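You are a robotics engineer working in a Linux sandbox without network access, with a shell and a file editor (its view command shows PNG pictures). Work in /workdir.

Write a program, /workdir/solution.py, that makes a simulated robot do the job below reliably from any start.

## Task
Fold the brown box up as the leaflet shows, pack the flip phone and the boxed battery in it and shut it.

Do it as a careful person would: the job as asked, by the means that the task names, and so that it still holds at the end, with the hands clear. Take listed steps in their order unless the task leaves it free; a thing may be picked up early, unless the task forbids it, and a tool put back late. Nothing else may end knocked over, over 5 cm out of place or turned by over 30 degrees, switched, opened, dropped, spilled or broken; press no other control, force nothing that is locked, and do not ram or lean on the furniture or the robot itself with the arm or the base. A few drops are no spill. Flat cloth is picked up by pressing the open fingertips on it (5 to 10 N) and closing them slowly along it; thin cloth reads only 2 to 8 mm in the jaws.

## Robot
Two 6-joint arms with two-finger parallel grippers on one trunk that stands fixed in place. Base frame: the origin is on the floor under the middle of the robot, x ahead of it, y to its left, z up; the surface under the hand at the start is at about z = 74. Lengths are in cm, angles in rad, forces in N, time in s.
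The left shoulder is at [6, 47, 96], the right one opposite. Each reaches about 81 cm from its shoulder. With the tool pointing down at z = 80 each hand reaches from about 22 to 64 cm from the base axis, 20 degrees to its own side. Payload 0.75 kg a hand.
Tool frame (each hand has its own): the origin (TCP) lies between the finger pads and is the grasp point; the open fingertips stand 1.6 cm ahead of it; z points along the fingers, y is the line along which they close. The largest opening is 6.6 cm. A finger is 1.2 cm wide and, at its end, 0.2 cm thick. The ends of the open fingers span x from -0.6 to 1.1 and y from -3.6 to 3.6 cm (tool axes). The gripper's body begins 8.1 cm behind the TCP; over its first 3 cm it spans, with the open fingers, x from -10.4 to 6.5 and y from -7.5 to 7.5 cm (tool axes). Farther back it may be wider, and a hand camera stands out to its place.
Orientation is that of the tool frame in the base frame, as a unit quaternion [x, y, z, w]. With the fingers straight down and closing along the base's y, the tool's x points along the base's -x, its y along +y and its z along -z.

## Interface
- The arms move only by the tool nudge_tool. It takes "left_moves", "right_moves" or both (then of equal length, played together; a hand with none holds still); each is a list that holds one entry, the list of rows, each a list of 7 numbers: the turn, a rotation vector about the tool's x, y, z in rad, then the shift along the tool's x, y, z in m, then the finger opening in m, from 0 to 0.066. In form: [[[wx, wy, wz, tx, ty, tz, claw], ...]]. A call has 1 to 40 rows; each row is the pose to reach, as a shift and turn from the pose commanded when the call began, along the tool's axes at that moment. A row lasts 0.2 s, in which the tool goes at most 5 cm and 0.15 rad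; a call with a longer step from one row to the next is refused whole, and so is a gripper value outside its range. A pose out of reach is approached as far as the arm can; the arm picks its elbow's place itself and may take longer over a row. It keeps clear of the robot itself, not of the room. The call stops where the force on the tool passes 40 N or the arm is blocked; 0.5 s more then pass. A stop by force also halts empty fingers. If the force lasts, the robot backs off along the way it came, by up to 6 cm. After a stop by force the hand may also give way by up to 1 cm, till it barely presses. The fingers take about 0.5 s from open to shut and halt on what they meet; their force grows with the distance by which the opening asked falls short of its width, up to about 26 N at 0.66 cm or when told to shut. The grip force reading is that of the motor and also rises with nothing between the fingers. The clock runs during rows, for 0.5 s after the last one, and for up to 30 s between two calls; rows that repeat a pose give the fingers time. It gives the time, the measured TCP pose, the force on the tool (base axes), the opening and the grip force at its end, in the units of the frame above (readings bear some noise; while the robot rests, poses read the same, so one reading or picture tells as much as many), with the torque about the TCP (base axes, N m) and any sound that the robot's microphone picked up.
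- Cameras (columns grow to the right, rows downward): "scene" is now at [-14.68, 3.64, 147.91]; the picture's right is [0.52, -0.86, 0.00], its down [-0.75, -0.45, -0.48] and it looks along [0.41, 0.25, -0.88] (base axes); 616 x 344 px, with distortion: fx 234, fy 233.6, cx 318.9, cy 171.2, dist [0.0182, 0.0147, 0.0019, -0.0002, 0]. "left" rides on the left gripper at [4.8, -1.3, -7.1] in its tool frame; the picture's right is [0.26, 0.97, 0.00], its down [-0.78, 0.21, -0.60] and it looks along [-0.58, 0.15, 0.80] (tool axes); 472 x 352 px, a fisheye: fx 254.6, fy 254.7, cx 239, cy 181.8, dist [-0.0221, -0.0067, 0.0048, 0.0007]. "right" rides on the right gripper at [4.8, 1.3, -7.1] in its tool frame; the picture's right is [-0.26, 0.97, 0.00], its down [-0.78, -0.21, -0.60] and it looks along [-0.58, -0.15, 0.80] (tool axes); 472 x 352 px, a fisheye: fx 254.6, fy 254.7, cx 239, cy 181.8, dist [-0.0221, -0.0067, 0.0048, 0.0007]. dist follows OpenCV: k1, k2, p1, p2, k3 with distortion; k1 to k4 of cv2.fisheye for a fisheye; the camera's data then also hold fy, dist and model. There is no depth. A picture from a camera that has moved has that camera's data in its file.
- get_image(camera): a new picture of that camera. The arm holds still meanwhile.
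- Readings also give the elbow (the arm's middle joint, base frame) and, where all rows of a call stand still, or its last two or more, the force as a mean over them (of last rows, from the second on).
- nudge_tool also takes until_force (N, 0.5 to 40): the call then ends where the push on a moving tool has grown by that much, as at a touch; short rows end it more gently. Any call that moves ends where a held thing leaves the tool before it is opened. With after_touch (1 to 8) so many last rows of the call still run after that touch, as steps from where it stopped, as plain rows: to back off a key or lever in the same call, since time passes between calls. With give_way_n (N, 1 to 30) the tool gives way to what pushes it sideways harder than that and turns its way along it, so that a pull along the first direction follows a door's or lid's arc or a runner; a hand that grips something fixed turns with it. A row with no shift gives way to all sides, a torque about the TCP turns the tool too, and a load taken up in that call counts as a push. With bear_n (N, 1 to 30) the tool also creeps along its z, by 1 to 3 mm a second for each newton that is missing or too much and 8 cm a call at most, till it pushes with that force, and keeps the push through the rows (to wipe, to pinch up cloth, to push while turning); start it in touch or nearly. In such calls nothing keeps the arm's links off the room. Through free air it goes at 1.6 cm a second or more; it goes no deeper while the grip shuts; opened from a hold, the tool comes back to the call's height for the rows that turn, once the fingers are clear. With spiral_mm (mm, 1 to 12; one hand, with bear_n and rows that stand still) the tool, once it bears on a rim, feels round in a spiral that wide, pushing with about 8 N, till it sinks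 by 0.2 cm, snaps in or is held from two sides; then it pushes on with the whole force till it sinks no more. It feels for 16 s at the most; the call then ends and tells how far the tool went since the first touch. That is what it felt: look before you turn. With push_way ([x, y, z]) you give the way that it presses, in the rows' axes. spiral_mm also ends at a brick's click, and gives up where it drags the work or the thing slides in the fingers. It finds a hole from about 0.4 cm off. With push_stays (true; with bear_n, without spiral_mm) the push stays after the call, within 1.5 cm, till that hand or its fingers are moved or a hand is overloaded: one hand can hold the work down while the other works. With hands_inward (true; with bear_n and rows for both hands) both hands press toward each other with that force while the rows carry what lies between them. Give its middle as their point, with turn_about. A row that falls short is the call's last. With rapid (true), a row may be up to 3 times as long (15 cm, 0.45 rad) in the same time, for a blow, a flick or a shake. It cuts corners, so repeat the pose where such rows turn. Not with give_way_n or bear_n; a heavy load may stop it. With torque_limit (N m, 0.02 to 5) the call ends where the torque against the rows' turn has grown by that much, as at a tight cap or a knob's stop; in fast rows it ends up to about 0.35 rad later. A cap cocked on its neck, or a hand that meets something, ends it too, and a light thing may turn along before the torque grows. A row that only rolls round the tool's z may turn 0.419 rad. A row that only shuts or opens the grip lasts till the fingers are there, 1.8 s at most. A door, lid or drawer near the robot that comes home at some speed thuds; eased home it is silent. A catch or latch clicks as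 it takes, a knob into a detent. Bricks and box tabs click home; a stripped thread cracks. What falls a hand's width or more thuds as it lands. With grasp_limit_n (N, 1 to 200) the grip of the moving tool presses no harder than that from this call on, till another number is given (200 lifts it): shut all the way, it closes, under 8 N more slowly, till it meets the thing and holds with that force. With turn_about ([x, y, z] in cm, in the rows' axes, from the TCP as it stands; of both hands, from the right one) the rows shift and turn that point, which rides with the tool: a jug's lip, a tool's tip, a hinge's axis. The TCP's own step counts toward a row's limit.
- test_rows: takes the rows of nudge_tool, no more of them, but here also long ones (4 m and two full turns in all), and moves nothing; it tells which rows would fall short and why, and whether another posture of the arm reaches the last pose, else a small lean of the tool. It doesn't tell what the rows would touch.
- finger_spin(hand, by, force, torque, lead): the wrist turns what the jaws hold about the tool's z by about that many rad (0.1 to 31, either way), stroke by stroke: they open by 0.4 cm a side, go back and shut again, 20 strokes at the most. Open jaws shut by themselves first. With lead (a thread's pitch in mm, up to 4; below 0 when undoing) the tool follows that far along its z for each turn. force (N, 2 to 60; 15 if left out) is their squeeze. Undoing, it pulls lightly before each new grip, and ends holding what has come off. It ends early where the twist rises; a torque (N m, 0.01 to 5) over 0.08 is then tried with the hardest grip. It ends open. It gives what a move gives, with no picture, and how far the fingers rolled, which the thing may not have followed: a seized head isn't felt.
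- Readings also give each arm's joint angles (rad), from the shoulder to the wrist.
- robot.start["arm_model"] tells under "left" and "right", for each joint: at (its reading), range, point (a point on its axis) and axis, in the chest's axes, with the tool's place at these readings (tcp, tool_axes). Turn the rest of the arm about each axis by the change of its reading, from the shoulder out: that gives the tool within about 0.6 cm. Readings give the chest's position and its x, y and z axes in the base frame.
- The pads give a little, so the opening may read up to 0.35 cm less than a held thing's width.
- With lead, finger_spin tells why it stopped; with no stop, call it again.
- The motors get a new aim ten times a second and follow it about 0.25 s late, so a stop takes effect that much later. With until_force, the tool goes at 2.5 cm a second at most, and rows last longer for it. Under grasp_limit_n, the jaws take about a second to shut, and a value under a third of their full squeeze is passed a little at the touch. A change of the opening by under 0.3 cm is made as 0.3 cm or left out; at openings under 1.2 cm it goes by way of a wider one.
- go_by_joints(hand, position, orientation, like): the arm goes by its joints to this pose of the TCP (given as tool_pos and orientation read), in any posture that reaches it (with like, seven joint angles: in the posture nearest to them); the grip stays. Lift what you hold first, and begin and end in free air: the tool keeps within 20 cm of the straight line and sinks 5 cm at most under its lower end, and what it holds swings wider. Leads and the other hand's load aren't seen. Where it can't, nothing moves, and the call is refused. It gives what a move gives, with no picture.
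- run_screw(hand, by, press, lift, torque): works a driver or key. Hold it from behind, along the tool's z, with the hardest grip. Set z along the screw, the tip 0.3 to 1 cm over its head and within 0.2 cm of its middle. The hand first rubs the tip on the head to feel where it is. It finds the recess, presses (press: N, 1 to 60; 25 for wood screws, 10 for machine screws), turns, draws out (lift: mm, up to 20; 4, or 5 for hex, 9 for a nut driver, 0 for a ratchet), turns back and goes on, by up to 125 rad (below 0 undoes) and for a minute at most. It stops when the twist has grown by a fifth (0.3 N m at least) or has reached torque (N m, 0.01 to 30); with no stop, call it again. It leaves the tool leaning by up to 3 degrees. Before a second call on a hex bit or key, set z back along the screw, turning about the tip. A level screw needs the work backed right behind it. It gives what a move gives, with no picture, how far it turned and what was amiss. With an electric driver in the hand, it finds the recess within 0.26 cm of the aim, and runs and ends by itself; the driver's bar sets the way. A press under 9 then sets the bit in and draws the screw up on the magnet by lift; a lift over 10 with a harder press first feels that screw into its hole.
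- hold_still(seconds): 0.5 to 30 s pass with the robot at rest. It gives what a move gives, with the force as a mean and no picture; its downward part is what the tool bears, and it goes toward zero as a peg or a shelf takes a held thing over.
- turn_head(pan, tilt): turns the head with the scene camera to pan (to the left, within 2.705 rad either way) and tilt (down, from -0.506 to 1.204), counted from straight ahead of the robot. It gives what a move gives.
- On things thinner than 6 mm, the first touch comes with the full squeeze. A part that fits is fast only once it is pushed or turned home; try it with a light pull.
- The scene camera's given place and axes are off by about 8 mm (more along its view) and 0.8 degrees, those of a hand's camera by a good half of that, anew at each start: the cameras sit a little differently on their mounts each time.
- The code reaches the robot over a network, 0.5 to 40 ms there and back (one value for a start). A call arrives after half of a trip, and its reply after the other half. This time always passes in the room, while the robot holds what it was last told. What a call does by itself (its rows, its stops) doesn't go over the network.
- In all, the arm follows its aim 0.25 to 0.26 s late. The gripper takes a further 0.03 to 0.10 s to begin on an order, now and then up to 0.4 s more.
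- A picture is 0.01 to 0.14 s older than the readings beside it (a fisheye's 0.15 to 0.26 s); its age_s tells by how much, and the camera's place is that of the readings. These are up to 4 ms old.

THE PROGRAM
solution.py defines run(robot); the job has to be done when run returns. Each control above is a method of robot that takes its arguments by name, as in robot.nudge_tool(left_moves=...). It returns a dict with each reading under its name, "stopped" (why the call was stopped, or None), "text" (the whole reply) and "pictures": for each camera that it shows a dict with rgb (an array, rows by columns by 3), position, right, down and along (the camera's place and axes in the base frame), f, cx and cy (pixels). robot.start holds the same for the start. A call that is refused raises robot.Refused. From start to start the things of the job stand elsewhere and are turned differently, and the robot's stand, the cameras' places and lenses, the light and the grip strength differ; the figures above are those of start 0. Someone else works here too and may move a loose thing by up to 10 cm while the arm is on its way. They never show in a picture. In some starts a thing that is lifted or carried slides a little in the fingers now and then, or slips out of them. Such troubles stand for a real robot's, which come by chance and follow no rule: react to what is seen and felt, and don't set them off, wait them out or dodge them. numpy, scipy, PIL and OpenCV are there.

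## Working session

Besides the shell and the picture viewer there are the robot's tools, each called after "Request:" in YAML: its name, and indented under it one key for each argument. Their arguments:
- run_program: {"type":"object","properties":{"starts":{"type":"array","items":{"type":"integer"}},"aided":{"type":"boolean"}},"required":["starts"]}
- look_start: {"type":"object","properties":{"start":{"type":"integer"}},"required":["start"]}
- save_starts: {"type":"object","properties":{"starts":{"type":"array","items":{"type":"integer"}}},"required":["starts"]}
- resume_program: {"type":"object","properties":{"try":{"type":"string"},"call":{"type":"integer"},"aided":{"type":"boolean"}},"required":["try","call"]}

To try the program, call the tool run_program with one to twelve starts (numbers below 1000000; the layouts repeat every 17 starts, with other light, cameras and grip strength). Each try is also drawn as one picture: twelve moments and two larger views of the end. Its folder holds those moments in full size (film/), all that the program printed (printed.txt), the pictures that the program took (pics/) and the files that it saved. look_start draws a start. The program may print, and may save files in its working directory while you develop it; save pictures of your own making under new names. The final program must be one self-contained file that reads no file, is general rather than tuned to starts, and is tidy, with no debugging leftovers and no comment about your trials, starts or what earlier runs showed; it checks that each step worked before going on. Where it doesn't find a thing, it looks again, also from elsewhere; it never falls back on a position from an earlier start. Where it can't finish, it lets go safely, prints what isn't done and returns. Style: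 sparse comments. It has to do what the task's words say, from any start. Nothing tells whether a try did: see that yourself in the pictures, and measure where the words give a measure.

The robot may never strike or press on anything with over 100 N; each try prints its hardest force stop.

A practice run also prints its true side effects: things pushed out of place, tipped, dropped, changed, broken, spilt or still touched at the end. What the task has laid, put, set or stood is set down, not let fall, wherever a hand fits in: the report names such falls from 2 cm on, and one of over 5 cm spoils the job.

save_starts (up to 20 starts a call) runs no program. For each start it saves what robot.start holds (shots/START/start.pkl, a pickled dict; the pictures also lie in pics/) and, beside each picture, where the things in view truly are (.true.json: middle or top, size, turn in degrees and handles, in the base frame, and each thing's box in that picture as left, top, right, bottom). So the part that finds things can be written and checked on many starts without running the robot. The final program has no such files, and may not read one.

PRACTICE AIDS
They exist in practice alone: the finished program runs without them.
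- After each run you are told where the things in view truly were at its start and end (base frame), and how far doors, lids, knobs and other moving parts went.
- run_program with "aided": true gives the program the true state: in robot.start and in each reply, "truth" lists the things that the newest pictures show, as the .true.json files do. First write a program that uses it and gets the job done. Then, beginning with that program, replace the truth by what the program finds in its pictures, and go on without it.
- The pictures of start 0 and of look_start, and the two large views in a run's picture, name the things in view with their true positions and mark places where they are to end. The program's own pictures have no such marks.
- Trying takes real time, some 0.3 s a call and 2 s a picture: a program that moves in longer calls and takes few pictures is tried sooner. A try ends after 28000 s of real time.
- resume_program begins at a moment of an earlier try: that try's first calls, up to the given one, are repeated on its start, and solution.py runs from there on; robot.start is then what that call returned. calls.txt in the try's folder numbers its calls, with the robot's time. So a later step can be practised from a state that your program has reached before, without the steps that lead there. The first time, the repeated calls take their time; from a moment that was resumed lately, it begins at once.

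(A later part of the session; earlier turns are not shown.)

```bash
cd /workdir && cat src/b_vision.py src/c_things.py
```

```text
# ---------------------------------------------------------------- the blank

CARD = 0.28


def mirrored(points):
    return [(u, -v) for u, v in points[::-1]]


def both_halves(points):
    return points + mirrored(points)


def blank_panels():
    """Name: parent, a point of the crease, the way from the crease into the panel, outline."""
    panels = {
        'base': (None, (0, 0), (1, 0), both_halves([(-5.65, 9.15), (5.65, 9.15)])),
        'front wall': ('base', (-5.65, 0), (-1, 0), both_halves([(-9.98, 9.28), (-5.65, 9.28)])),
        'wall top': ('front wall', (-9.98, 0), (-1, 0), both_halves([(-10.62, 8.9), (-9.98, 8.9)])),
        'inner wall': ('wall top', (-10.62, 0), (-1, 0), both_halves(
            [(-14.69, 3.4), (-14.99, 3.45), (-14.99, 6.8), (-14.69, 6.85), (-14.69, 8.62), (-10.62, 8.87)])),
        'back wall': ('base', (5.65, 0), (1, 0), both_halves([(5.65, 9.13), (9.99, 9.13)])),
        'lid': ('back wall', (9.99, 0), (1, 0), both_halves([(9.99, 8.73), (20.33, 8.73)])),
        'lid flap': ('lid', (20.33, 0), (1, 0), both_halves([(20.33, 8.24), (23.83, 7.06)]))}
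    for hand, s in ('left', 1), ('right', -1):
        for name, parent, crease, way, outline in (
                ('side', 'base', (0, 9.15), (0, 1), [(-5.38, 9.15), (-5.38, 13.45), (5.38, 13.45), (5.38, 9.15)]),
                ('front ear', hand + ' side', (-5.38, 11.3), (-1, 0),
                 [(-5.38, 9.42), (-10.87, 9.42), (-10.87, 12.26), (-8.86, 13.26), (-5.38, 13.26)]),
                ('back ear', hand + ' side', (5.38, 11.3), (1, 0),
                 [(5.38, 13.26), (8.38, 13.26), (10.39, 12.26), (10.39, 9.42), (5.38, 9.42)]),
                ('lid wing', 'lid', (15, 8.73), (0, 1),
                 [(10.55, 8.73), (11.3, 10.2), (13.1, 11.62), (14.6, 12.22), (18.3, 12.22), (19.67, 8.73)])):
            panels[f'{hand} {name}'] = (parent, (crease[0], s * crease[1]), (way[0], s * way[1]),
                                        outline if s > 0 else mirrored(outline))
    return panels


class Blank:
    """The card as a tree of rigid panels, with sample points along its cut edges and creases."""
    GRID, SPACING = 20, 0.45

    def __init__(self):
        panels = blank_panels()
        self.names = list(panels)
        self.parent = np.array([self.names.index(p[0] or 'base') for p in panels.values()])
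        self.crease = np.array([(*p[1], 0.0) for p in panels.values()])
        self.axis = np.cross([(*p[2], 0.0) for p in panels.values()], UP)
        self.carries = np.eye(len(panels))
        for k in range(1, len(panels)):
            self.carries[k] += self.carries[self.parent[k]]
        slot = [(-5.21, 3.21), (-4.73, 3.21), (-4.73, 6.87), (-5.21, 6.87)]
        outlines = [(k, k, p[3]) for k, p in enumerate(panels.values())] + [(0, -1, slot), (0, -1, mirrored(slot))]
        self.map = np.full((44 * self.GRID, 32 * self.GRID), -1, np.int16)
        for _, label, outline in outlines:
            corners = ((np.array(outline) + (18, 16)) * self.GRID - 0.5)[:, ::-1]
            cv2.fillPoly(self.map, [np.round(corners * 16).astype(np.int32)], label, shift=4)
        samples = []
        for k, _, outline in outlines:
            for a, b in zip(outline, outline[1:] + outline[:1]):
                a, b = np.array([*a, 0.0]), np.array([*b, 0.0])
                count, along = int(norm(b - a) / self.SPACING), unit(b - a)
                for f in (np.arange(count) + 1) / (count + 1):
                    point, out = a + f * (b - a), np.cross(UP, along)
                    beyond = self.panel_at(*(point + 0.12 * out)[:2])
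                    if beyond < 0 or (k and beyond == self.parent[k]):
                        samples.append((point, along, out, k, beyond < 0))
        self.point, self.along, self.out, self.panel, self.cut = map(np.array, zip(*samples))

    def panel_at(self, u, v):
        row = np.clip((u + 18) * self.GRID, 0, self.map.shape[0] - 1).astype(int)
        return self.map[row, np.clip((v + 16) * self.GRID, 0, self.map.shape[1] - 1).astype(int)]

    def place(self, shape):
        """Poses of the panels for x, y, heading and the crease angles (rad)."""
        R, t = np.empty((len(self.names), 3, 3)), np.empty((len(self.names), 3))
        R[0], t[0] = rot(UP * shape[2]), (shape[0], shape[1], TABLE + CARD / 2)
        for k in range(1, len(R)):
            up = self.parent[k]
            R[k] = R[up] @ rot(self.axis[k] * shape[2 + k])
            t[k] = t[up] + (R[up] - R[k]) @ self.crease[k]
        return R, t

    def cast(self, R, t, eye, rays):
        """Distance to the first panel on each ray (inf for none) and that panel."""
        origin, rays = np.einsum('kji,kj->ki', R, eye - t)[:, None], rays @ R
        slope = np.where(abs(rays[..., 2]) < 1e-6, 1e-6, rays[..., 2])
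        best = np.full(slope.shape, np.inf)
        for z in -CARD / 2, 0, CARD / 2:
            reach = (z - origin[..., 2]) / slope
            label = self.panel_at(origin[..., 0] + reach * rays[..., 0], origin[..., 1] + reach * rays[..., 1])
            best = np.where((label == np.arange(len(R))[:, None]) & (reach > 0), np.minimum(best, reach), best)
        return best.min(0), best.argmin(0)

    def edges(self, R, t, eye, focal):
        """The edges seen from a point: places, directions, outward ways, panels and kinds."""
        own = R[self.panel]
        point, along, out = (np.einsum('nij,nj->ni', own, a) for a in (self.point, self.along, self.out))
        point, face, other = point + t[self.panel], own[:, :, 2], R[self.parent[self.panel], :, 2]
        far = norm(point - eye, axis=1)
        ray = (point - eye) / far[:, None]
        side = np.cross(ray, along)
        broad = norm(side, axis=1) > 0.2
        side = unit(side + 1e-9) * np.where(dot(side, out) < 0, -1, 1)[:, None]
        lean, bend = dot(face, side), dot(face, other)
        hollow = ~self.cut & (dot(face, ray) < 0) & (dot(other, ray) < 0)
        ridge = ~self.cut & (dot(face, ray) * dot(other, ray) < 0)
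        band = self.cut & (dot(out, ray) < -0.1) & (abs(lean) * CARD * focal / far > 1.5)
        across = face * np.sign(lean)[:, None] * CARD / 2
        corner = (face + other) * (CARD / 2 / np.maximum(1 + bend, 0.4))[:, None]
        outer = point + np.where(self.cut[:, None], across, np.where(hollow[:, None], corner, side * CARD / 2))
        pick = np.r_[np.flatnonzero(broad & (self.cut | ridge | hollow & (bend < 0.9))), np.flatnonzero(broad & band)]
        second = np.arange(len(pick)) >= len(pick) - (broad & band).sum()
        point = np.where(second[:, None], (point - across)[pick], outer[pick])
        far, side = far[pick], side[pick]
        aside = side * (2.5 * far / focal)[:, None]
        reach, behind = self.cast(R, t, eye, unit(np.vstack([point - aside, point + aside]) - eye))
        inside, outside, behind = reach[:len(pick)], reach[len(pick):], behind[len(pick):]
        slack = 0.45 + 5 * far / focal
        kind = np.select([second, np.isinf(outside), band[pick]], [INTO_CUT, OUTLINE, OUT_OF_CUT], SHADE)
        flush = (kind == SHADE) & (abs(dot(R[behind, :, 2], face[pick])) > 0.9)
        seen = (inside > far - slack) & (outside > far - slack) & ~flush
        return point[seen], along[pick][seen], side[seen], self.panel[pick][seen], kind[seen]


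OUTLINE, SHADE, INTO_CUT, OUT_OF_CUT, FINGER = range(5)


def dot(a, b):
    return (a * b).sum(-1)


def finger_edges(gap):
    points, alongs, outs = [], [], []
    for s in 1, -1:
        for a, b, count, out in (((0.74, 0.23, 1.6), (1.58, 1.87, -2.4), 16, (1, 1, 0)),
                                 ((0.74, 0, 1.6), (-0.23, 0, 1.6), 5, (0, -1, 1)),
                                 ((-0.23, 0, 1.6), (-1.63, 0.36, -2.4), 16, (-1, -1, 0))):
            a, b = ((np.array(p) + [0, gap / 2, 0]) * [1, s, 1] for p in (a, b))
            points += list(np.linspace(a, b, count + 2)[1:-1])
            alongs += [unit(b - a)] * count
            outs += [np.multiply(out, [1, s, 1])] * count
    return np.array(points), np.array(alongs), np.array(outs)


# ---------------------------------------------------------------- pictures

def ramp(x, low, high):
    return np.clip((x - low) / (high - low), 0, 1)


def table_cast(rgb):
    """Colour of the light grey that fills much of every picture, as logs of R/G and B/G."""
    pixels = rgb[::3, ::3].reshape(-1, 3) + 8.0
    tint = np.log(pixels[:, ::2] / pixels[:, 1:2])
    grey = (abs(tint[:, 0] - tint[:, 1]) < 0.33) & (pixels.max(1) < 258)
    return np.median(tint[grey & (pixels[:, 1] >= np.percentile(pixels[grey, 1], 60))], 0)


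class View:
    """A picture with its colour classes and the arm's reading at that moment."""

    def __init__(self, picture, cast, hand=None):
        self.picture, self.hand, self.focal = picture, hand, picture['f']
        self.eye = np.array(picture['position'], float)
        self.axes = ortho(np.column_stack([picture[k] for k in ('right', 'down', 'along')]))
        if hand:
            p, R = hand.read_pose()
            self.eye, self.axes = R.T @ (self.eye - p), R.T @ self.axes
            self.q, self.way, self.gap = hand.read_joints(), hand.way, hand.width()
        rgb = cv2.GaussianBlur(picture['rgb'].astype(np.float32), (0, 0), 0.6)
        rgb /= np.exp([cast[0], 0, cast[1]]).astype(np.float32)
        level = np.percentile(rgb[..., 1], 85)
        rgb = rgb / level + 0.04
        red, blue = np.log(rgb[..., 0] / rgb[..., 1]), np.log(rgb[..., 2] / rgb[..., 1])
        light = rgb.mean(2)
        self.brown = ramp(red - blue, 0.14, 0.26) * ramp(-blue, 0.03, 0.1) * ramp(red + blue, 0.45, 0.3)
        self.purple = ramp(np.minimum(red, blue), 0.12, 0.3)
        self.teal = ramp(-red, 0.12, 0.3) * ramp(abs(blue), 0.3, 0.2)
        self.dark = ramp(light, 0.65, 0.45) * (1 - self.brown) * (1 - self.purple) * (1 - self.teal)
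        size = 5 if hand else 3
        solid = ((light < 0.45) & (red - blue < 0.25) | (self.purple > 0.5)).astype(np.uint8)
        self.hidden = cv2.dilate(cv2.morphologyEx(solid, cv2.MORPH_OPEN, np.ones((size, size))), np.ones((3, 3)))
        self.layers = np.dstack([rgb, self.brown]).astype(np.float32)
        self.hidden = self.hidden.astype(np.float32)

    def project(self, points, eye, axes):
        x, y, z = np.moveaxis((points - eye) @ axes, -1, 0)
        c, k = self.picture, self.picture['dist']
        if c['model'] == 'fisheye':
            r = np.hypot(x, y) + 1e-12
            angle = np.arctan2(r, z)
            scale = angle * np.polyval([k[3], k[2], k[1], k[0], 1], np.minimum(angle, 1.3) ** 2) / r
            x, y = x * scale, y * scale
        else:
            a, b = x / np.maximum(z, 1), y / np.maximum(z, 1)
            r2 = np.minimum(a * a + b * b, 4)
            scale = np.polyval([k[4], k[1], k[0], 1], r2)
            x, y = (a * scale + 2 * k[2] * a * b + k[3] * (r2 + 2 * a * a),
                    b * scale + 2 * k[3] * a * b + k[2] * (r2 + 2 * b * b))
        return np.stack([c['f'] * x + c['cx'], c['fy'] * y + c['cy']], -1)

    @staticmethod
    def sample(image, pixels, border=0):
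        return cv2.remap(image, pixels.astype(np.float32), None, cv2.INTER_LINEAR, borderValue=border)

    def strengths(self, pixels, normals, kind, reach):
        """Edge strength (1 is a sure edge) at half-pixel steps across each edge, and where it can be seen."""
        steps = np.arange(-int(2 * reach) - 8, int(2 * reach) + 9) / 2
        line = pixels[:, None] + steps[:, None] * normals[:, None]
        aside = normals[:, None, ::-1] * [1.5, -1.5]
        layers = sum(self.sample(self.layers, line + k * aside) for k in (-1, 0, 1)) / 3
        hidden = self.sample(self.hidden, line, 1)

        def at(values, shift):
            return values[:, 8 + shift:values.shape[1] - 8 + shift]

        rgb, brown = layers[..., :3], layers[..., 3]
        light = np.log(rgb.mean(2) + 0.1)
        rise = at(light, 1) - at(light, -1)
        card = np.maximum(at(brown, -4), at(brown, -8))
        outline = norm(at(rgb, 1) - at(rgb, -1), axis=2) / 0.07 * card * (1 - at(brown, 4))
        inner = card * np.maximum(at(brown, 4), at(brown, 8))
        kind = kind[:, None]
        strength = np.select([kind == OUTLINE, kind == SHADE, kind == INTO_CUT, kind == OUT_OF_CUT],
                             [outline, abs(rise) / 0.06 * inner, -rise / 0.08 * card, rise / 0.08 * inner],
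                             rise / 0.2 * at(hidden, -3))
        free = (np.maximum(at(hidden, -4), at(hidden, 4)) < 0.1) | (kind == FINGER)
        return steps[8:-8], np.maximum(strength, 0) * free, free


# ---------------------------------------------------------------- tracking

SHAPE, HEAD = slice(0, 17), slice(17, 23)
ARM = {'left': 23, 'right': 47}
OFFSET, LOCAL, BACKLASH, MOUNT = (np.arange(6) + k for k in (0, 6, 12, 18))
LOCAL_SPREAD = rad([0.15, 0.15, 0.25, 0.35, 0.3, 0.45])

Edges = namedtuple('Edges', 'pixels normals scale panel kind jacobian')


def twists(axes, points):
    return np.hstack([np.cross(points, axes), axes])


def slides(axes):
    return np.hstack([axes, 0 * axes])


class Tracker:
    """An iterated Kalman filter on picture edges: box pose, creases, camera mounts and joint errors."""

    def __init__(self):
        self.blank = Blank()
        spread = np.r_[2, 2, rad(6), rad([0.3] * 14), [0.7] * 3, rad([0.8] * 3)]
        arm = np.r_[rad([1.5, 0.7, 0.9, 2.5, 2.5, 3]), LOCAL_SPREAD, rad([0.1, 0.08, 0.1, 0.2, 0.15, 0.35]),
                    [0.5] * 3, rad([0.35] * 3)]
        self.P = np.diag(np.r_[spread, arm, arm] ** 2)
        self.x = np.zeros(len(self.P))
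        for first in ARM.values():
            self.x[first + BACKLASH] = rad([0.2, 0.12, 0.18, 0.35, 0.15, 0.85])
        self.last_joints, self.finger_looks = {}, {'left': 0, 'right': 0}

    def index(self, panel):
        return 2 + self.blank.names.index(panel)

    def assume(self, index, value, spread):
        self.x[index] = value
        self.P[index, :] = self.P[:, index] = 0
        self.P[index, index] = np.square(spread)

    def loosen(self, index, spread):
        self.P[index, index] += np.square(spread)

    def arm_errors(self, side, x=None):
        x = self.x if x is None else x
        return x[ARM[side] + OFFSET] + x[ARM[side] + LOCAL], x[ARM[side] + BACKLASH]

    def arm_moved(self, view):
        side = view.hand.side
        kept = 0.85 * np.exp(-norm(view.q - self.last_joints.get(side, view.q)) ** 2)
        index = ARM[side] + LOCAL
        self.x[index] *= kept
        self.P[index, :] *= kept
        self.P[:, index] *= kept
        self.loosen(index, LOCAL_SPREAD * np.sqrt(1 - kept ** 2))
        self.last_joints[side] = view.q

    def camera(self, view, x):
        """The camera's place and axes, how each state moves it, and the tool's pose."""
        moves = np.zeros((len(x), 6))
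        if not view.hand:
            eye, axes = view.eye + x[HEAD][:3], rot(x[HEAD][3:]) @ view.axes
            moves[HEAD] = np.vstack([slides(np.eye(3)), twists(np.eye(3), eye)])
            return eye, axes, moves, None
        first = ARM[view.hand.side]
        offset, backlash = self.arm_errors(view.hand.side, x)
        p, R, points, joint_axes = view.hand.chain.forward(view.q + offset - backlash * view.way)
        mount = x[first + MOUNT]
        eye = p + R @ (view.eye + mount[:3])
        moves[first + OFFSET] = moves[first + LOCAL] = twists(joint_axes, points)
        moves[first + BACKLASH] = -moves[first + OFFSET] * view.way[:, None]
        moves[first + MOUNT] = np.vstack([slides(R.T), twists(R.T, eye)])
        return eye, R @ rot(mount[3:]) @ view.axes, moves, (p, R)

    def edges(self, view, x, fingers=False):
        eye, axes, moves, tool = self.camera(view, x)
        blank = self.blank
        R, t = blank.place(x[SHAPE])
        if fingers:
            point, along, out = (a @ tool[1].T for a in finger_edges(view.gap))
            point, panel, kind = point + tool[0], np.zeros(len(point), int), np.full(len(point), FINGER)
            side = unit(np.cross(point - eye, along))
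            side *= np.sign(dot(side, out))[:, None]
            moves[np.setdiff1d(np.arange(len(x)), ARM[view.hand.side] + MOUNT)] = 0
        else:
            point, along, side, panel, kind = blank.edges(R, t, eye, view.focal)
        pixels = view.project(point, eye, axes)
        normals = unit(view.project(point + 0.01 * along, eye, axes) - pixels)[:, ::-1] * [1, -1]
        scale = dot(view.project(point + 0.01 * side, eye, axes) - pixels, normals) / 0.01
        normals, scale = normals * np.sign(scale)[:, None], abs(scale)
        wrench = np.hstack([side, np.cross(point, side)]) * scale[:, None]
        jacobian = -wrench @ moves.T
        if not fingers:
            creases = twists(np.einsum('kij,kj->ki', R, blank.axis), np.einsum('kij,kj->ki', R, blank.crease) + t)
            jacobian[:, :3] = wrench @ np.vstack([slides(np.eye(3)[:2]), twists(UP, t[0])]).T
            jacobian[:, 3:17] = (wrench @ creases.T * blank.carries[panel])[:, 1:]
        inside = ((pixels > 3) & (pixels < np.array(view.hidden.shape[::-1]) - 4)).all(1)
        return Edges(*(a[inside] for a in (pixels, normals, scale, panel, kind, jacobian)))

    def measure(self, view, x, reach, skip, fingers=False):
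        """Rows of a weighted least-squares problem from the edges found within so many pixels."""
        e = self.edges(view, x, fingers)
        use = ~skip[e.panel] & ((e.kind == OUTLINE) | (e.kind == FINGER) | (reach <= 4))
        if not use.any():
            return np.zeros((0, len(x))), np.zeros(0)
        e = Edges(*(a[use] for a in e))
        steps, strength, free = view.strengths(e.pixels, e.normals, e.kind, reach)
        best = (np.sqrt(strength) * np.exp(-0.5 * (steps / reach) ** 2)).argmax(1)
        near = abs(steps - steps[best, None]) < 1.6
        peak = (strength * near).max(1)
        shares = np.maximum(strength - 0.6 * peak[:, None], 0) * near + 1e-9
        miss = dot(shares, steps) / shares.sum(1)
        found = (peak > 0.6) & (abs(miss) < reach - 0.5) & (free.mean(1) > 0.6)
        spread = np.hypot(0.3, np.select([fingers, e.kind == OUTLINE], [0.01, 0.04], 0.08) * e.scale)
        weight = np.sqrt(0.15 / (1 + (miss / np.maximum(1.5 * spread, reach / 4)) ** 2)) / np.hypot(spread, reach / 8)
        return (e.jacobian * weight[:, None])[found], (miss * weight)[found]

    def refine(self, views, x, reaches, skip):
        prior = np.linalg.inv(self.P)
        for reach in reaches:
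            rows = [self.measure(v, x, reach if v.hand else min(reach, max(2.5, reach / 3)), skip) for v in views]
            rows += [self.measure(v, x, reach, skip, True) for v in views
                     if v.hand and v.gap > 6 and self.finger_looks[v.hand.side] < 4]
            J, miss = (np.concatenate(a) for a in zip(*rows))
            information = prior + J.T @ J
            x = x + np.linalg.solve(information, J.T @ miss - prior @ (x - self.x))
        return x, np.linalg.inv(information)

    def support(self, view, x):
        """For each edge that should show: its panel, its kind and how well the picture bears it out (0 to 1)."""
        e = self.edges(view, x)
        if not len(e.kind):
            return e.panel, e.kind, np.zeros(0)
        steps, strength, free = view.strengths(e.pixels, e.normals, e.kind, 3)
        slack = np.hypot(1.0, 0.07 * e.scale)[:, None]
        fit = (np.minimum(strength, 1) * np.exp(-0.5 * (steps / slack) ** 2)).max(1)
        seen = free[:, 4:-4].all(1)
        return e.panel[seen], e.kind[seen], fit[seen]

    def evidence(self, views, x, skip):
        total = 0
        for view in views:
            panel, kind, fit = self.support(view, x)
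            total += np.where(kind == OUTLINE, fit - 0.5, 0.5 * (fit - 0.4)) @ ~skip[panel] * (1 if view.hand else 0.4)
        return total

    def sweep(self, views, x, index, skip):
        spread = np.sqrt(self.P[index, index])
        angles = self.x[index] + np.arange(-3 * spread, 3 * spread, rad(2.5))
        scores = []
        for angle in angles[angles > rad(-14)]:
            x[index] = angle
            scores.append((self.evidence(views, x, skip) - ((angle - self.x[index]) / spread) ** 2, angle))
        x[index] = max(scores)[1]

    def fit(self, views):
        """The new state, its covariance and the share of the outline that fits."""
        loose = np.sqrt(np.diag(self.P))[2:17] > rad(3)
        loose[0] = False
        skip = self.blank.carries @ loose > 0
        reach = 4
        for view in views:
            e = self.edges(view, self.x)
            J = e.jacobian[~skip[e.panel]]
            if len(J):
                reach = max(reach, 2.5 * np.sqrt(np.median(dot(J @ self.P, J))) * (1 if view.hand else 3))
        reach = min(reach, 40)
        x, P = self.refine(views, self.x, [*np.geomspace(reach, 4, int(3 * np.log(reach / 4)) + 2), 3], skip)
        for k in list(np.flatnonzero(loose)) * min(loose.sum(), 2):
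            loose[k] = False
            self.sweep(views, x, 2 + k, self.blank.carries @ loose > 0)
        x, P = self.refine(views, x, [4, 3, 2.5], np.zeros_like(skip))
        shares = []
        for view in views:
            _, kind, fit = self.support(view, x)
            fit = fit[kind == OUTLINE]
            shares.append(fit.mean() if len(fit) >= 12 else np.nan)
        return x, (P + P.T) / 2, shares

    def accept(self, views, x, P):
        self.x, self.P = x, P
        for view in views:
            if view.hand:
                self.finger_looks[view.hand.side] += view.gap > 6

    def top_view(self, view, image, centre, size, height, per_cm):
        """The image as it lies on a level plane; rows run along x and columns along y."""
        x, y = (np.arange(-s / 2, s / 2, 1 / per_cm) + c for c, s in zip(centre, size))
        points = np.stack([*np.meshgrid(x, y, indexing='ij'), np.full((len(x), len(y)), height)], -1)
        return view.sample(image, view.project(points, *self.camera(view, self.x)[:2])), points

    def search(self, view):
        """Find the box anywhere on the table by its brown outline. Gives x, y, heading and the share that fits."""
        seen = 1 - view.hidden
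        brown, points = self.top_view(view, view.brown * seen, (40, 15), (110, 140), TABLE, 2)
        bare = self.top_view(view, (1 - view.brown) * seen, (40, 15), (110, 140), TABLE, 2)[0]
        eye, middle = self.camera(view, self.x)[0], points[110, 140]
        patch = points[110 - 56:110 + 57, 140 - 56:140 + 57]
        rays, shape, best = unit(patch - eye).reshape(-1, 3), self.x[SHAPE].copy(), (-np.inf,)
        for angle in np.arange(-90, 180, 4):
            shape[:3] = *middle[:2], rad(angle)
            mask = np.isfinite(self.blank.cast(*self.blank.place(shape), eye, rays)[0])
            mask = mask.reshape(patch.shape[:2]).astype(np.float32)
            ring = cv2.dilate(mask, np.ones((9, 9))) - mask
            score = (cv2.matchTemplate(brown - 2 * bare, mask, cv2.TM_CCORR)
                     - 2 * cv2.matchTemplate(brown, ring, cv2.TM_CCORR)) / mask.sum()
            i, j = np.unravel_index(score.argmax(), score.shape)
            best = max(best, (score[i, j], *points[i + 56, j + 56, :2], rad(angle)))
        return np.array(best[1:]), best[0]


# ---------------------------------------------------------------- the things to pack

Thing = namedtuple('Thing', 'name hand length width height marks')
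Place = namedtuple('Place', 'p heading')

# marks on the top face: colour class, weight, and the rectangle along and across the thing
PHONE = Thing('flip phone', 'left', 10.2, 5.1, 1.8, (
    ('purple', -0.3, -6.1, 6.1, 3.5), ('purple', 1, -5.0, 5.1, 2.5), ('purple', -1, -2.85, 0.35, 1.45),
    ('dark', 1, -2.85, 0.35, 1.45)))
BATTERY = Thing('boxed battery', 'right', 7.0, 4.2, 1.6, (
    ('teal', -0.6, -3.5, 4.5, 3.1), ('teal', 1, 2.1, 3.5, 2.1),
    ('dark', -0.4, -1.6, 2.0, 1.7), ('dark', 1, -0.95, 1.3, 0.9)))


def corners(thing, place, margin=0.0):
    along, across = heading(place.heading), heading(place.heading + 90)
    return np.array([place.p + along * a * (thing.length / 2 + margin) + across * b * (thing.width / 2 + margin)
                     + UP * z for a in (-1, 1) for b in (-1, 1) for z in (0, thing.height)])


def stencils(thing, angle, per_cm):
    half = int((thing.length / 2 + 2) * per_cm)
    x, y = np.mgrid[-half:half + 1, -half:half + 1] / per_cm
    along, across = x * cos(angle) + y * sin(angle), y * cos(angle) - x * sin(angle)
    layers = {}
    for colour, weight, a, b, side in thing.marks:
        depth = np.minimum(np.minimum(along - a, b - along), side - abs(across))
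        cover = ramp(depth * per_cm, -0.5, 0.5)
        layers[colour] = (layers.get(colour, 0) * (1 - cover) + weight * cover).astype(np.float32)
    return layers


def locate(tracker, view, thing, centre, size, floor, headings, per_cm):
    """Best match of the thing's top face in a level window: its place and a score of up to 1."""
    count, blobs = cv2.connectedComponents((view.dark > 0.5).astype(np.uint8))
    fingers = np.isin(blobs, blobs[-1][blobs[-1] > 0]) if view.hand else np.zeros(blobs.shape, bool)
    clear = 1 - cv2.dilate(fingers.astype(np.float32), np.ones((5, 5)))
    size = np.add(size, thing.length + 4)
    layers = {}
    for colour in {mark[0] for mark in thing.marks}:
        layers[colour], points = tracker.top_view(view, getattr(view, colour) * clear, centre, size,
                                                  floor + thing.height, per_cm)
    best = (-np.inf,)
    for angle in headings:
        masks = stencils(thing, angle, per_cm)
        scores = [cv2.matchTemplate(layers[c], m, cv2.TM_CCORR) / m[m > 0].sum() for c, m in masks.items()]
        score = (sum(scores) + np.minimum(*scores)) / 3
        i, j = np.unravel_index(score.argmax(), score.shape)
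        half = (len(points) - len(score)) // 2
        best = max(best, (score[i, j], *points[i + half, j + half, :2], angle))
    return Place(np.array([best[1], best[2], floor]), best[3]), best[0]


def locate_finely(tracker, view, thing, centre, size, floor):
    place, _ = locate(tracker, view, thing, centre, size, floor, range(0, 360, 10), 3)
    return locate(tracker, view, thing, place.p, (1.6, 1.6), floor, place.heading + np.arange(-10, 11, 2), 8)
```

```bash
cd /workdir && for s in 4 7 2; do echo == $s; awk '/MARK fold_front.0/{p=1} p' runs/042_start$s/out.txt | cut -c1-170 | head -62; done
```

```text
== 4
MARK fold_front.0 304 t=437
MARK raise_front_wall.0 304 t=437
MARK move_box.14 304 t=437
#305 8/bend:1126/approach:969/travel:976/travel:224 r [-11.9  -0.2   8.4] e [ 0.  -0.4  0.2] g6.54 F [-5. -7.  2.] 
LOOK48 #307 9/raise_front_wall:1258/bend:1126/approach:970 ok [0.99 0.98] dpose [ 0.6 -0.5 -0.4]
#308 old_front:1339/raise_front_wall:1258/bend:1130 r [-8.6 -0.   1.4] e [-0.  -0.   0.1] g6.54 F [-0.  2.  2.] 
#309 old_front:1339/raise_front_wall:1258/bend:1132 r [-8.8  0.   0.4] e [-0.1  0.  -0. ] g6.61 F [ 2.  3. 16.] 
#310 old_front:1339/raise_front_wall:1258/bend:1134 r [-9.1  0.1  0.2] e [-0.5  0.1 -0.2] g5.67 F [ -4. -12.  20.]  box[37.7  3.1 87. ]
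#311 old_front:1339/raise_front_wall:1258/bend:1141 r [-9.3  0.1  0.2] e [ 0.1  0.1 -0.2] g5.35 F [ 3.  0. 23.] wt=24 iw=18
#312 old_front:1339/raise_front_wall:1258/bend:1156 r [-9.3  0.2  6.2] e [-0.2  0.2 -0.4] g6.61 F [ 5.  9. -3.] wt=6 iw=3
LOOK49 #314 old_front:1339/raise_front_wall:1258/bend:1159 ok [0.93 0.98] dpose [ 0.7 -0.5 -0.4] wt=6(-6.3) iw=3(+4.9)
#315 39/raise_front_wall:1263/travel:976/travel:224 r [-17.   -0.2   7.5] e [ 0.   0.1 -0.3] g0.80 F [ 5.  4. -4.] 
#316 d_down:1083/approach:969/travel:976/travel:224 l [ 2.7 -0.1  8.7] e [-0.1 -0.1 -0.2] g1.99 F [-5.  5.  3.] 
LOOK50 #318 se_front_wall:1264/hold_down:1083/approach:970 ok [0.92 0.98] dpose [ 0.7 -0.5 -0.4] wt=6(-6.3) iw=3(+6.7)
#319 ront:1339/raise_front_wall:1264/hold_down:1084 l [ 2.  -0.1  1.6] e [-0.2 -0.1  0.1] g1.99 F [-3.  4.  4.] 
#320 aise_front_wall:1264/hold_down:1085/settle:207 l [2.5 0.1 3.1] e [-0.2  0.1 -0. ] g1.99 F [ 1. -2.  3.] 
#321 aise_front_wall:1264/hold_down:1085/settle:207 l [2.8 0.2 2.9] e [ 0.1  0.2 -0.3] g1.99 F [ 6. -6. -5.] 
#322 ront:1339/raise_front_wall:1264/hold_down:1086 l [2.2 0.  0.3] e [0. 0. 0.] g1.96 F [-0. -6. 26.] 
#323 t_wall:1265/approach:969/travel:976/travel:212 r [-16.    0.1   6.3] e [-0.   0.1 -0.2] g0.00 F [ 4.  3. -4.] 
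LOOK51 #325 _front:1339/raise_front_wall:1265/approach:970 ok [0.98 0.97] dpose [ 0.7 -0.4 -0.3] wt=6(-6.3) iw=3(+6.9)
#326 fold_front:1339/raise_front_wall:1266 r [-16.   -0.2   1.4] e [ 0.  -0.2  0.2] g0.00 F [-3. -2.  5.] 
#327 ld_front:1339/raise_front_wall:1267/settle:207 r [-16.9  -0.3   2.4] e [ 0.1 -0.1 -0.1] g0.00 F [-4. -3.  3.] 
#328 ld_front:1339/raise_front_wall:1267/settle:207 r [-17.2  -0.    2.1] e [-0.1  0.2 -0.4] g0.00 F [ 5.  2. -5.] 
#329 fold_front:1339/raise_front_wall:1268 r [-14.8  -0.1   0.1] e [-0.6 -0.1 -0.1] g0.00 F [ -9. -13.   8.] wt=4
#330 fold_front:1339/raise_front_wall:1270 r [-6.2 -0.9  3.3] e [-0.5 -0.9  0. ] g0.03 F [-3. -7.  5.] fw=12 wt=127 iw=12 box[37.8  3.4 88. ]
#332 fold_front:1339/raise_front_wall:1273 r [-14.1   0.2   3.7] e [-0.1  0.2 -0.3] g0.00 F [ 5.  4. -6.] fw=3 wt=73 iw=6
LOOK52 #334 fold_front:1339/raise_front_wall:1275 ok [1.   0.74] dpose [ 0.6 -0.5 -0.5] fw=3(+33.9)FIXED wt=73(-73.0)FIXED iw=6(+4.0)
TROUBLE #334 the front wall did not come up ['where:1735', 'fold_front:1339', 'where:1735', 'raise_front_wall:1277']
#335 recover_:1743/recover:1648/withdraw:1627 r [-16.    0.2   4.9] e [-0.5 -0.   0.1] g1.23 F [ 4.  4. -5.] 
#336 recover_:1743/recover:1648/withdraw:1628 r [-16.  -0.  13.] e [-0.5 -0.3  0.2] g1.23 F [-0.  0. -4.] 
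#337 recover_:1743/recover:1648/withdraw:1627 l [ 2.7 -0.3  2.1] e [ 0.1 -0.4  0.1] g3.11 F [ 3. -7. 30.]  box[37.6  3.5 88. ]
#338 recover_:1743/recover:1648/withdraw:1628 l [4.5 0.8 5.8] e [ 1.9  0.8 -4.2] g3.18 F [-1.  1. -4.]  box[36.6  5.1 87. ]
#339 recover:1648/withdraw:1630/park:981/travel:224 r [-25.8   5.   19.4] e [-0.6 -0.3  0.6] g6.61 F [ 6.  5. -0.] 
#340 recover:1648/withdraw:1630/park:981/travel:215 l [4.5 0.7 8.4] e [ 1.9  0.7 -4.2] g3.18 F [ 0.  0. -4.] 
#341 recover:1648/withdraw:1630/park:981/travel:224 l [37.8  5.3 21.6] e [ 0.9  0.3 -1.2] g6.58 F [ 6. -2.  1.] 
LOOK53 #342 recover_:1743/recover:1650 ok [0.96] dpose [ 0.7 -0.3  0. ] iw=6(+3.0)
MARK fold_front.1 342 t=497
MARK raise_front_wall.1 342 t=497
#343 39/raise_front_wall:1263/travel:976/travel:224 r [-17.2  -0.9   8.5] e [-0.2 -0.6  0.1] g1.82 F [-5. -3.  3.] 
#344 39/raise_front_wall:1263/travel:976/travel:226 r [-16.   -0.7   6.7] e [-0.  -0.7  0.2] g0.03 F [0. 0. 3.] 
#345 d_down:1083/approach:969/travel:976/travel:224 l [4.2 0.1 6.3] e [ 1.5  0.1 -2.6] g1.93 F [-5.  5.  4.] 
LOOK54 #347 se_front_wall:1264/hold_down:1083/approach:970 ok [0.73 0.95] dpose [ 0.7 -0.4 -0. ]
#348 ront:1339/raise_front_wall:1264/hold_down:1084 l [ 3.3 -0.1  0.2] e [ 1.1 -0.1 -1.3] g1.89 F [-5.  3.  6.] 
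#349 aise_front_wall:1264/hold_down:1085/settle:207 l [3.  0.1 2.4] e [ 0.2  0.1 -0.8] g1.93 F [-0.  1. -4.]  box[36.7  4.9 88. ]
#350 aise_front_wall:1264/hold_down:1085/settle:207 l [ 2.7 -0.   3. ] e [ 0.  -0.  -0.2] g1.93 F [ 0.  0. -6.] 
#351 ront:1339/raise_front_wall:1264/hold_down:1086 l [ 2.4 -0.   0.3] e [ 0.2 -0.   0.1] g1.99 F [ 2. -7. 23.]  box[36.6  5.1 87. ]
#352 t_wall:1265/approach:969/travel:976/travel:212 r [-16.3  -0.3   6.3] e [-0.3 -0.3 -0.2] g0.03 F [ 2.  2. -1.] 
LOOK55 #354 _front:1339/raise_front_wall:1265/approach:970 ok [0.99 0.94] dpose [ 0.7 -0.3 -0.1]
#355 fold_front:1339/raise_front_wall:1266 r [-16.4  -0.3   1.1] e [-0.4 -0.3 -0.1] g0.03 F [-2. -4.  3.] 
#356 ld_front:1339/raise_front_wall:1267/settle:207 r [-17.1  -0.4   2.4] e [-0.1 -0.1 -0.1] g0.03 F [-4. -4.  3.] 
#357 ld_front:1339/raise_front_wall:1267/settle:207 r [-17.   -0.2   2.4] e [ 0.  0. -0.] g0.03 F [-4. -4.  3.] 
#358 fold_front:1339/raise_front_wall:1268 r [-14.3  -0.2   0.3] e [-0.1 -0.2  0.1] g0.03 F [-4. -5.  4.] 
#359 fold_front:1339/raise_front_wall:1270 r [-6.3 -0.6  3.3] e [-0.5 -0.6 -0. ] g0.03 F [-5. -8.  5.] fw=10 wt=131 iw=11
#361 fold_front:1339/raise_front_wall:1273 r [-14.4   0.2   3.8] e [-0.4  0.2 -0.2] g0.03 F [ 4.  4. -6.] fw=3 wt=77 iw=6
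LOOK56 #363 fold_front:1339/raise_front_wall:1275 ok [1.   0.92] dpose [ 0.7 -0.3 -0.1] fw=3(+0.3) wt=77(-3.0) iw=6(+3.1)
TROUBLE #363 the front wall did not come up ['where:1735', 'fold_front:1339', 'where:1735', 'raise_front_wall:1277']
#364 recover_:1743/recover:1648/withdraw:1627 r [-15.6   0.    4.9] e [-0.1  0.1  0. ] g1.23 F [ 3.  4. -6.] 
#365 recover_:1743/recover:1648/withdraw:1628 r [-15.5   0.1  12.8] e [ 0.1  0.1 -0.1] g1.23 F [-0.  1. -4.] 
#366 recover_:1743/recover:1648/withdraw:1627 l [ 2.9 -0.1  2.1] e [ 0.1 -0.2  0. ] g3.22 F [ 4. -2.  4.]  box[36.2  5.3 87. ]
#367 recover_:1743/recover:1648/withdraw:1628 l [ 2.4  0.9 10. ] e [-0.4  0.8 -0. ] g3.25 F [-1.  1. -4.]  box[36.   5.4 87. ]
#368 recover:1648/withdraw:1630/park:981/travel:224 r [-27.4   4.   18.8] e [-0.3  0.2 -0. ] g6.61 F [ 3.  4. -1.] 
#369 recover:1648/withdraw:1630/park:981/travel:215 l [ 2.3  0.9 12.7] e [-0.5  0.8 -0. ] g3.25 F [-0.  1. -4.] 
== 7
MARK fold_front.0 357 t=496
MARK raise_front_wall.0 357 t=496
MARK move_box.15 357 t=496
#358 8/bend:1126/approach:969/travel:976/travel:224 r [-12.1   0.5   7.8] e [-0.1  0.4 -0.4] g6.60 F [-3. -7.  1.] 
LOOK56 #360 9/raise_front_wall:1258/bend:1126/approach:970 ok [0.96 0.98] dpose [ 0.3 -0.1  0.3]
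#361 old_front:1339/raise_front_wall:1258/bend:1130 r [-8.6  0.2  1. ] e [ 0.   0.2 -0.3] g6.60 F [1. 1. 2.] 
#362 339/raise_front_wall:1258/bend:1131/settle:207 r [-12.3   0.3   2.1] e [-0.3  0.1 -0.7] g6.60 F [ 5.  9. -4.] 
#363 339/raise_front_wall:1258/bend:1131/settle:207 r [-12.    0.    2.7] e [-0.  -0.1 -0.1] g6.60 F [-0. -1. -4.] 
#364 old_front:1339/raise_front_wall:1258/bend:1132 r [-8.5 -0.2  0.5] e [ 0.2 -0.2  0.1] g6.60 F [ 5.  6. 10.] 
#365 old_front:1339/raise_front_wall:1258/bend:1134 r [-9.1 -0.   0.4] e [-0.4 -0.  -0. ] g5.64 F [-1. -8. 14.]  box[38.3  2.8 85. ]
#366 old_front:1339/raise_front_wall:1258/bend:1141 r [-9.5  0.   0.3] e [-0.2  0.  -0.1] g4.92 F [ 1. -8. 21.] wt=20 iw=19
#367 old_front:1339/raise_front_wall:1258/bend:1156 r [-9.7 -0.   6.5] e [-0.1 -0.  -0.1] g6.58 F [ 5.  7. -4.] wt=5 iw=4 box[37.9  2.9 85. ]
LOOK57 #369 old_front:1339/raise_front_wall:1258/bend:1159 ok [0.92 0.98] dpose [ 0.3 -0.1  0.4] wt=5(-4.9) iw=4(+2.9)
MARK move_box.16 369 t=514
#370 old_front:1339/raise_front_wall:1258/bend:1130 r [-8.7 -0.1  2.3] e [-0.1 -0.1  0.5] g6.58 F [2. 0. 4.] 
#371 339/raise_front_wall:1258/bend:1131/settle:207 r [-12.    0.3   3.2] e [-0.   0.1 -0.2] g6.58 F [-4. -7.  2.] 
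#372 339/raise_front_wall:1258/bend:1131/settle:207 r [-11.9   0.3   3.3] e [ 0.   0.1 -0.1] g6.58 F [-4. -7.  2.] 
#373 old_front:1339/raise_front_wall:1258/bend:1132 r [-8.4  0.   0.5] e [0.3 0.  0.1] g6.60 F [ 2.  1. 14.] 
#374 old_front:1339/raise_front_wall:1258/bend:1134 r [-8.9  0.1  0.3] e [-0.2  0.1 -0.1] g5.71 F [-0. -7. 22.] 
#375 old_front:1339/raise_front_wall:1258/bend:1141 r [-8.9  0.2  0.2] e [ 0.1  0.2 -0.2] g5.16 F [ -2. -10.  25.] wt=22 iw=30
#376 old_front:1339/raise_front_wall:1258/bend:1156 r [-9.1  0.   6.3] e [-0.1  0.  -0.3] g6.58 F [ 4.  9. -4.] wt=6 iw=10
LOOK58 #378 old_front:1339/raise_front_wall:1258/bend:1159 ok [0.96 0.98] dpose [ 0.3 -0.1  0.2] wt=6(-5.9) iw=10(+3.5)
#379 39/raise_front_wall:1263/travel:976/travel:224 r [-17.   -0.1   7.4] e [ 0.   0.1 -0.3] g0.00 F [ 6.  5. -4.] 
#380 39/raise_front_wall:1263/travel:976/travel:226 r [-16.   -0.    6.3] e [ 0.  -0.  -0.2] g0.00 F [ 5.  5. -4.] 
#381 d_down:1083/approach:969/travel:976/travel:224 l [2.4 0.3 9.1] e [-0.3  0.3  0.2] g1.97 F [-6.  5.  3.] 
LOOK59 #383 se_front_wall:1264/hold_down:1083/approach:970 ok [0.97 0.97] dpose [ 0.3 -0.1  0.2] wt=6(-5.9) iw=10(+6.0)
#384 ront:1339/raise_front_wall:1264/hold_down:1084 l [1.9 0.3 1.6] e [-0.3  0.3  0.1] g1.97 F [-5.  5.  3.] 
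#385 aise_front_wall:1264/hold_down:1085/settle:207 l [ 2.6 -0.1  3.2] e [-0.2 -0.1  0. ] g1.97 F [ 2. -2.  3.] 
#386 aise_front_wall:1264/hold_down:1085/settle:207 l [2.8 0.  3. ] e [ 0.1  0.  -0.2] g1.97 F [-0. -1.  2.] 
#387 ront:1339/raise_front_wall:1264/hold_down:1086 l [ 2.3 -0.1  0.5] e [ 0.1 -0.1  0.2] g1.87 F [ 1. -5. 27.] 
#388 t_wall:1265/approach:969/travel:976/travel:212 r [-16.1   0.1   6.3] e [-0.1  0.1 -0.2] g0.00 F [ 3.  2. -6.] 
LOOK60 #390 _front:1339/raise_front_wall:1265/approach:970 ok [0.98 0.97] dpose [ 0.3 -0.   0.3] wt=6(-6.0) iw=10(+6.4)
#391 fold_front:1339/raise_front_wall:1266 r [-15.8  -0.5   1.6] e [ 0.2 -0.5  0.4] g0.00 F [-4. -3.  5.] 
#392 ld_front:1339/raise_front_wall:1267/settle:207 r [-16.9  -0.5   2.5] e [ 0.1 -0.3  0.1] g0.00 F [2. 1. 3.] 
#393 ld_front:1339/raise_front_wall:1267/settle:207 r [-17.1   0.    2.2] e [-0.1  0.3 -0.2] g0.00 F [2. 1. 1.] 
#394 fold_front:1339/raise_front_wall:1268 r [-14.5   0.    0.1] e [-0.3  0.  -0.1] g0.00 F [-5. -7.  5.] 
   ! #395 stopped in row 18 (right hand): the force on the tool passed its limit at 40 N (the readings are from after the stop); the commanded pose is now the measured on
#395 fold_front:1339/raise_front_wall:1270 r [-9. -2.  5.] e [0. 0. 0.] g0.00 F [ 2.  2. -2.] wt=9 iw=13 fw=57 box[38.4  3.6 89. ]
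TROUBLE #395 stopped in row 18 (right hand): the force on the tool passed its limit at 40 N (the readings are from after the stop); the commanded pose is now the measured
GAVE UP
END t=549 {'rfe': 92, 'rs': 82, 'wt': 9, 'iw': 13, 'fw': 57, 'rbe': 91, 'lbe': 91, 'ls': 81, 'llW': 0, 'bw': 0, 'lfe': 91, 'rlW': 0, 'l': 0, 'lf': 0}
== 2
MARK fold_front.0 338 t=478
MARK raise_front_wall.0 338 t=478
MARK move_box.15 338 t=478
#339 8/bend:1126/approach:969/travel:976/travel:224 r [-11.8  -0.1   8.3] e [ 0.2 -0.2  0.1] g6.60 F [-4. -6.  1.] 
LOOK50 #341 9/raise_front_wall:1258/bend:1126/approach:970 ok [0.96 0.97] dpose [0.5 0.2 0.8]
#342 old_front:1339/raise_front_wall:1258/bend:1130 r [-8.6 -0.1  1.4] e [ 0.1 -0.1  0.1] g6.60 F [0. 1. 2.] 
#343 old_front:1339/raise_front_wall:1258/bend:1132 r [-8.7 -0.1  0.3] e [-0.  -0.1 -0.1] g6.60 F [ 4.  5. 12.] 
#344 old_front:1339/raise_front_wall:1258/bend:1134 r [-9.1  0.   0.2] e [-0.5  0.  -0.2] g5.64 F [ -4. -12.  20.]  box[38.   2.3 85. ]
#345 old_front:1339/raise_front_wall:1258/bend:1141 r [-9.3  0.   0.2] e [ 0.   0.  -0.2] g5.30 F [ -5. -15.  24.] wt=23 iw=18
#346 old_front:1339/raise_front_wall:1258/bend:1156 r [-9.3 -0.1  6.3] e [-0.1 -0.1 -0.3] g6.56 F [ 5.  8. -2.] wt=6 iw=3
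LOOK51 #348 old_front:1339/raise_front_wall:1258/bend:1159 ok [0.98 0.98] dpose [0.4 0.2 0.5] wt=6(-5.9) iw=3(+4.4)
#349 39/raise_front_wall:1263/travel:976/travel:224 r [-17.1  -0.1   7.6] e [-0.1  0.1 -0.2] g0.00 F [ 7.  4. -4.] 
#350 39/raise_front_wall:1263/travel:976/travel:226 r [-16.1   0.2   6.3] e [-0.1  0.2 -0.2] g0.00 F [ 0. -0. -1.] 
#351 d_down:1083/approach:969/travel:976/travel:224 l [2.5 0.3 8.9] e [-0.2  0.3 -0. ] g1.90 F [-6.  6.  3.] 
LOOK52 #353 se_front_wall:1264/hold_down:1083/approach:970 ok [0.99 0.98] dpose [0.4 0.2 0.5] wt=6(-5.9) iw=3(+5.9)
#354 ront:1339/raise_front_wall:1264/hold_down:1084 l [1.8 0.3 1.6] e [-0.4  0.3  0.1] g1.90 F [-5.  4.  3.] 
#355 aise_front_wall:1264/hold_down:1085/settle:207 l [ 2.7 -0.1  3.1] e [ 0.  -0.1 -0.1] g1.90 F [-6.  4.  4.] 
#356 ront:1339/raise_front_wall:1264/hold_down:1086 l [ 2.3 -0.1  0.3] e [ 0.1 -0.1  0.1] g1.84 F [-2. -4. 27.]  box[37.8  2.4 85. ]
#357 t_wall:1265/approach:969/travel:976/travel:212 r [-16.1   0.2   6.4] e [-0.1  0.2 -0.1] g0.00 F [-3. -2. -0.] 
LOOK53 #359 _front:1339/raise_front_wall:1265/approach:970 ok [1.   0.98] dpose [0.5 0.2 0.5] wt=6(-5.9) iw=3(+6.2)
#360 fold_front:1339/raise_front_wall:1266 r [-15.8  -0.1   1.3] e [ 0.2 -0.1  0.1] g0.00 F [-4. -3.  4.] 
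#361 ld_front:1339/raise_front_wall:1267/settle:207 r [-17.   -0.2   2.3] e [ 0.1  0.1 -0.1] g0.00 F [2. 1. 1.] 
#362 fold_front:1339/raise_front_wall:1268 r [-14.8  -0.1  -0.1] e [-0.6 -0.1 -0.3] g0.00 F [-10. -12.   6.] wt=4
#363 fold_front:1339/raise_front_wall:1270 r [-6.3 -0.7  3.1] e [-0.5 -0.7 -0.2] g0.00 F [ -6. -10.   3.] fw=80 wt=15 iw=6 box[38.   2.6 86. ]
#365 fold_front:1339/raise_front_wall:1273 r [-13.9   0.2   3.8] e [ 0.1  0.2 -0.2] g0.00 F [ 5.  4. -5.] fw=44
LOOK54 #367 fold_front:1339/raise_front_wall:1275 ok [1.   0.95] dpose [0.4 0.3 0.5] fw=44(+5.1) wt=15(-13.8)FIXED iw=6(+4.0)
MARK roll_hem.0 367 t=522
#368 fold_front:1340/roll_hem:1295 r [-9.7 -0.   6.6] e [-0. -0.  0.] g4.01 F [-5. -6.  2.] fw=52
#369 fold_front:1340/roll_hem:1300 r [-7.1  0.2  7.9] e [0.4 0.2 0.1] g3.98 F [-2. -2. -4.] fw=71 wt=18
#370 fold_front:1340/roll_hem:1300 r [-5.1  0.6  8.1] e [0.6 0.6 0.2] g4.96 F [-5. -6.  3.] fw=83 wt=20 iw=9
#371 fold_front:1340/roll_hem:1300 r [-3.6  0.6  7.7] e [0.6 0.6 0.2] g6.09 F [-4. -7.  5.] fw=90 wt=25 iw=12 lfe=92
#372 fold_front:1340/roll_hem:1300 r [-2.7  0.6  7. ] e [0.5 0.6 0.1] g6.09 F [-4. -6.  8.] rfe=97 wt=35 iw=16 lfe=98
#373 fold_front:1340/roll_hem:1302 r [-2.4  0.2  4.7] e [-0.   0.2  0.1] g4.05 F [-6. -8. 11.] wt=44 iw=50
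#374 fold_front:1340/roll_hem:1304 l [12.4 -0.1  9.8] e [ 0.1 -0.1 -0.2] g1.90 F [ 7. -4. -4.] rs=82 iw=54
#375 fold_front:1340/roll_hem:1308 r [-3.2  0.2  4.5] e [-0.1  0.2 -0.4] g3.06 F [ 5.  6. -0.] rfe=88 fw=83 wt=47 iw=61 ls=82 lfe=88 box[38.  3. 87.]
   ! #376 stopped in row 3 (right hand): the held thing left the tool; the commanded pose is now the measured one
#377 fold_front:1340/roll_hem:1308 r [-4.4  0.1  4.7] e [-0.2  0.1 -0.3] g1.77 F [2. 4. 1.] fw=81 wt=44 iw=66
#378 fold_front:1340/roll_hem:1308 r [-4.3  0.1  4.6] e [-0.1  0.1  0.1] g1.77 F [-5. -4. 14.] rs=84 fw=84 wt=47 iw=70
#379 fold_front:1340/roll_hem:1308 r [-4.   0.   3.9] e [ 0.1  0.  -0. ] g1.77 F [-2. -1. 10.] rs=85 fw=88 wt=43 iw=98 ls=85 TILT1
#380 fold_front:1340/roll_hem:1308 r [-4.  -0.   3.1] e [ 0.2 -0.   0.1] g1.63 F [-5. -5. 10.] wt=46 iw=109
#381 fold_front:1340/roll_hem:1308 r [-3.  -0.4  0.9] e [-0.2 -0.4 -0.3] g2.75 F [ -8. -12.   4.] wt=39 iw=111 box[38.3  2.7 85. ]
MARK seat_hem.0 381 t=541
#382 fold_front:1342/seat_hem:1314 r [-2.7 -0.2  1. ] e [ 0.1 -0.2 -0.2] g2.79 F [-2. -3. -4.]  box[38.2  3.  85. ] TILT1
   ! #383 stopped in row 2 (right hand): the held thing left the tool; the commanded pose is now the measured one
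   ! #384 stopped in row 2 (right hand): the held thing left the tool; the commanded pose is now the measured one
#385 fold_front:1342/seat_hem:1314 r [-3.3 -0.   0.9] e [ 0.2 -0.  -0.3] g2.24 F [ 8. 13. -4.] fw=90 iw=119 box[38.   2.9 85. ]
   ! #386 stopped in row 3 (right hand): the held thing left the tool; the commanded pose is now the measured one
   ! #387 stopped in row 2 (right hand): the held thing left the tool; the commanded pose is now the measured one
#388 fold_front:1342/seat_hem:1314 r [-4.1 -0.1  1. ] e [ 0.  -0.1 -0.2] g1.46 F [ 3.  6. -4.] rs=87 rfe=90 wt=48 iw=122 ls=87 lfe=90 TILT1
#389 fold_front:1342/seat_hem:1316 r [-4.7 -0.   0.9] e [ 0.1 -0.  -0.3] g0.82 F [ 8. 13. -0.] wt=57 TILT1
#390 fold_front:1342/seat_hem:1316 r [-4.7 -0.1  0.9] e [ 0.1 -0.1  0.1] g0.82 F [-2. -1. 23.] wt=59 iw=120
#391 fold_front:1342/seat_hem:1316 r [-4.3 -0.2  0.6] e [ 0.5 -0.2 -0.2] g1.09 F [ -6. -13.  19.]  box[38.3  3.3 85. ]
#392 fold_front:1342/seat_hem:1316 r [-4.6 -0.   0.6] e [ 0.1 -0.  -0.2] g0.82 F [ 7. 11. 11.]  box[38.   2.9 85. ] TILT1
#393 fold_front:1342/seat_hem:1316 r [-4.4 -0.1  0.4] e [ 0.4 -0.1 -0.4] g1.09 F [ -5. -11.  18.]  box[38.2  3.3 85. ]
#394 fold_front:1342/seat_hem:1316 r [-4.7  0.1  0.4] e [ 0.1  0.1 -0.4] g0.82 F [ 7. 11. 11.]  box[37.9  2.9 85. ] TILT1
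#395 fold_front:1342/seat_hem:1316 r [-4.4 -0.   0.3] e [ 0.4 -0.  -0.5] g1.05 F [ -7. -12.  16.]  box[38.1  3.3 85. ]
#396 fold_front:1342/seat_hem:1316 r [-4.7  0.2  0.2] e [ 0.1  0.2 -0.6] g0.82 F [ 7. 11. 10.]  box[37.8  2.9 86. ] TILT1
#397 fold_front:1342/seat_hem:1316 r [-4.3  0.   0.3] e [ 0.5  0.  -0.5] g1.05 F [ -7. -12.  17.]  box[38.1  3.4 85. ]
#398 fold_front:1342/seat_hem:1316 r [-4.9 -0.1  0.6] e [-0.1 -0.1 -0.4] g0.82 F [ 8. 12. -1.]  box[38.1  2.7 85. ] TILT1
#399 fold_front:1342/seat_hem:1317 r [-3.1 -0.2  1.4] e [ 0.1 -0.2  0.2] g2.55 F [ -8. -12.   1.] wt=46 iw=108 box[38.2  3.  85. ] TILT2
#400 fold_front:1342/seat_hem:1318 r [-4.3 -0.4  8. ] e [ 0.1 -0.1 -0.4] g2.55 F [ 2.  3. -6.]  box[38.1  2.8 85. ] TILT5
LOOK55 #402 fold_front:1342/seat_hem:1324 FAILED [0.   0.47] dpose [ 1.1  0.4 -0.6] rs=87(+2.7) wt=46(+42.1)FIXED iw=108(-19.8)FIXED ls=87(+2.6)
```

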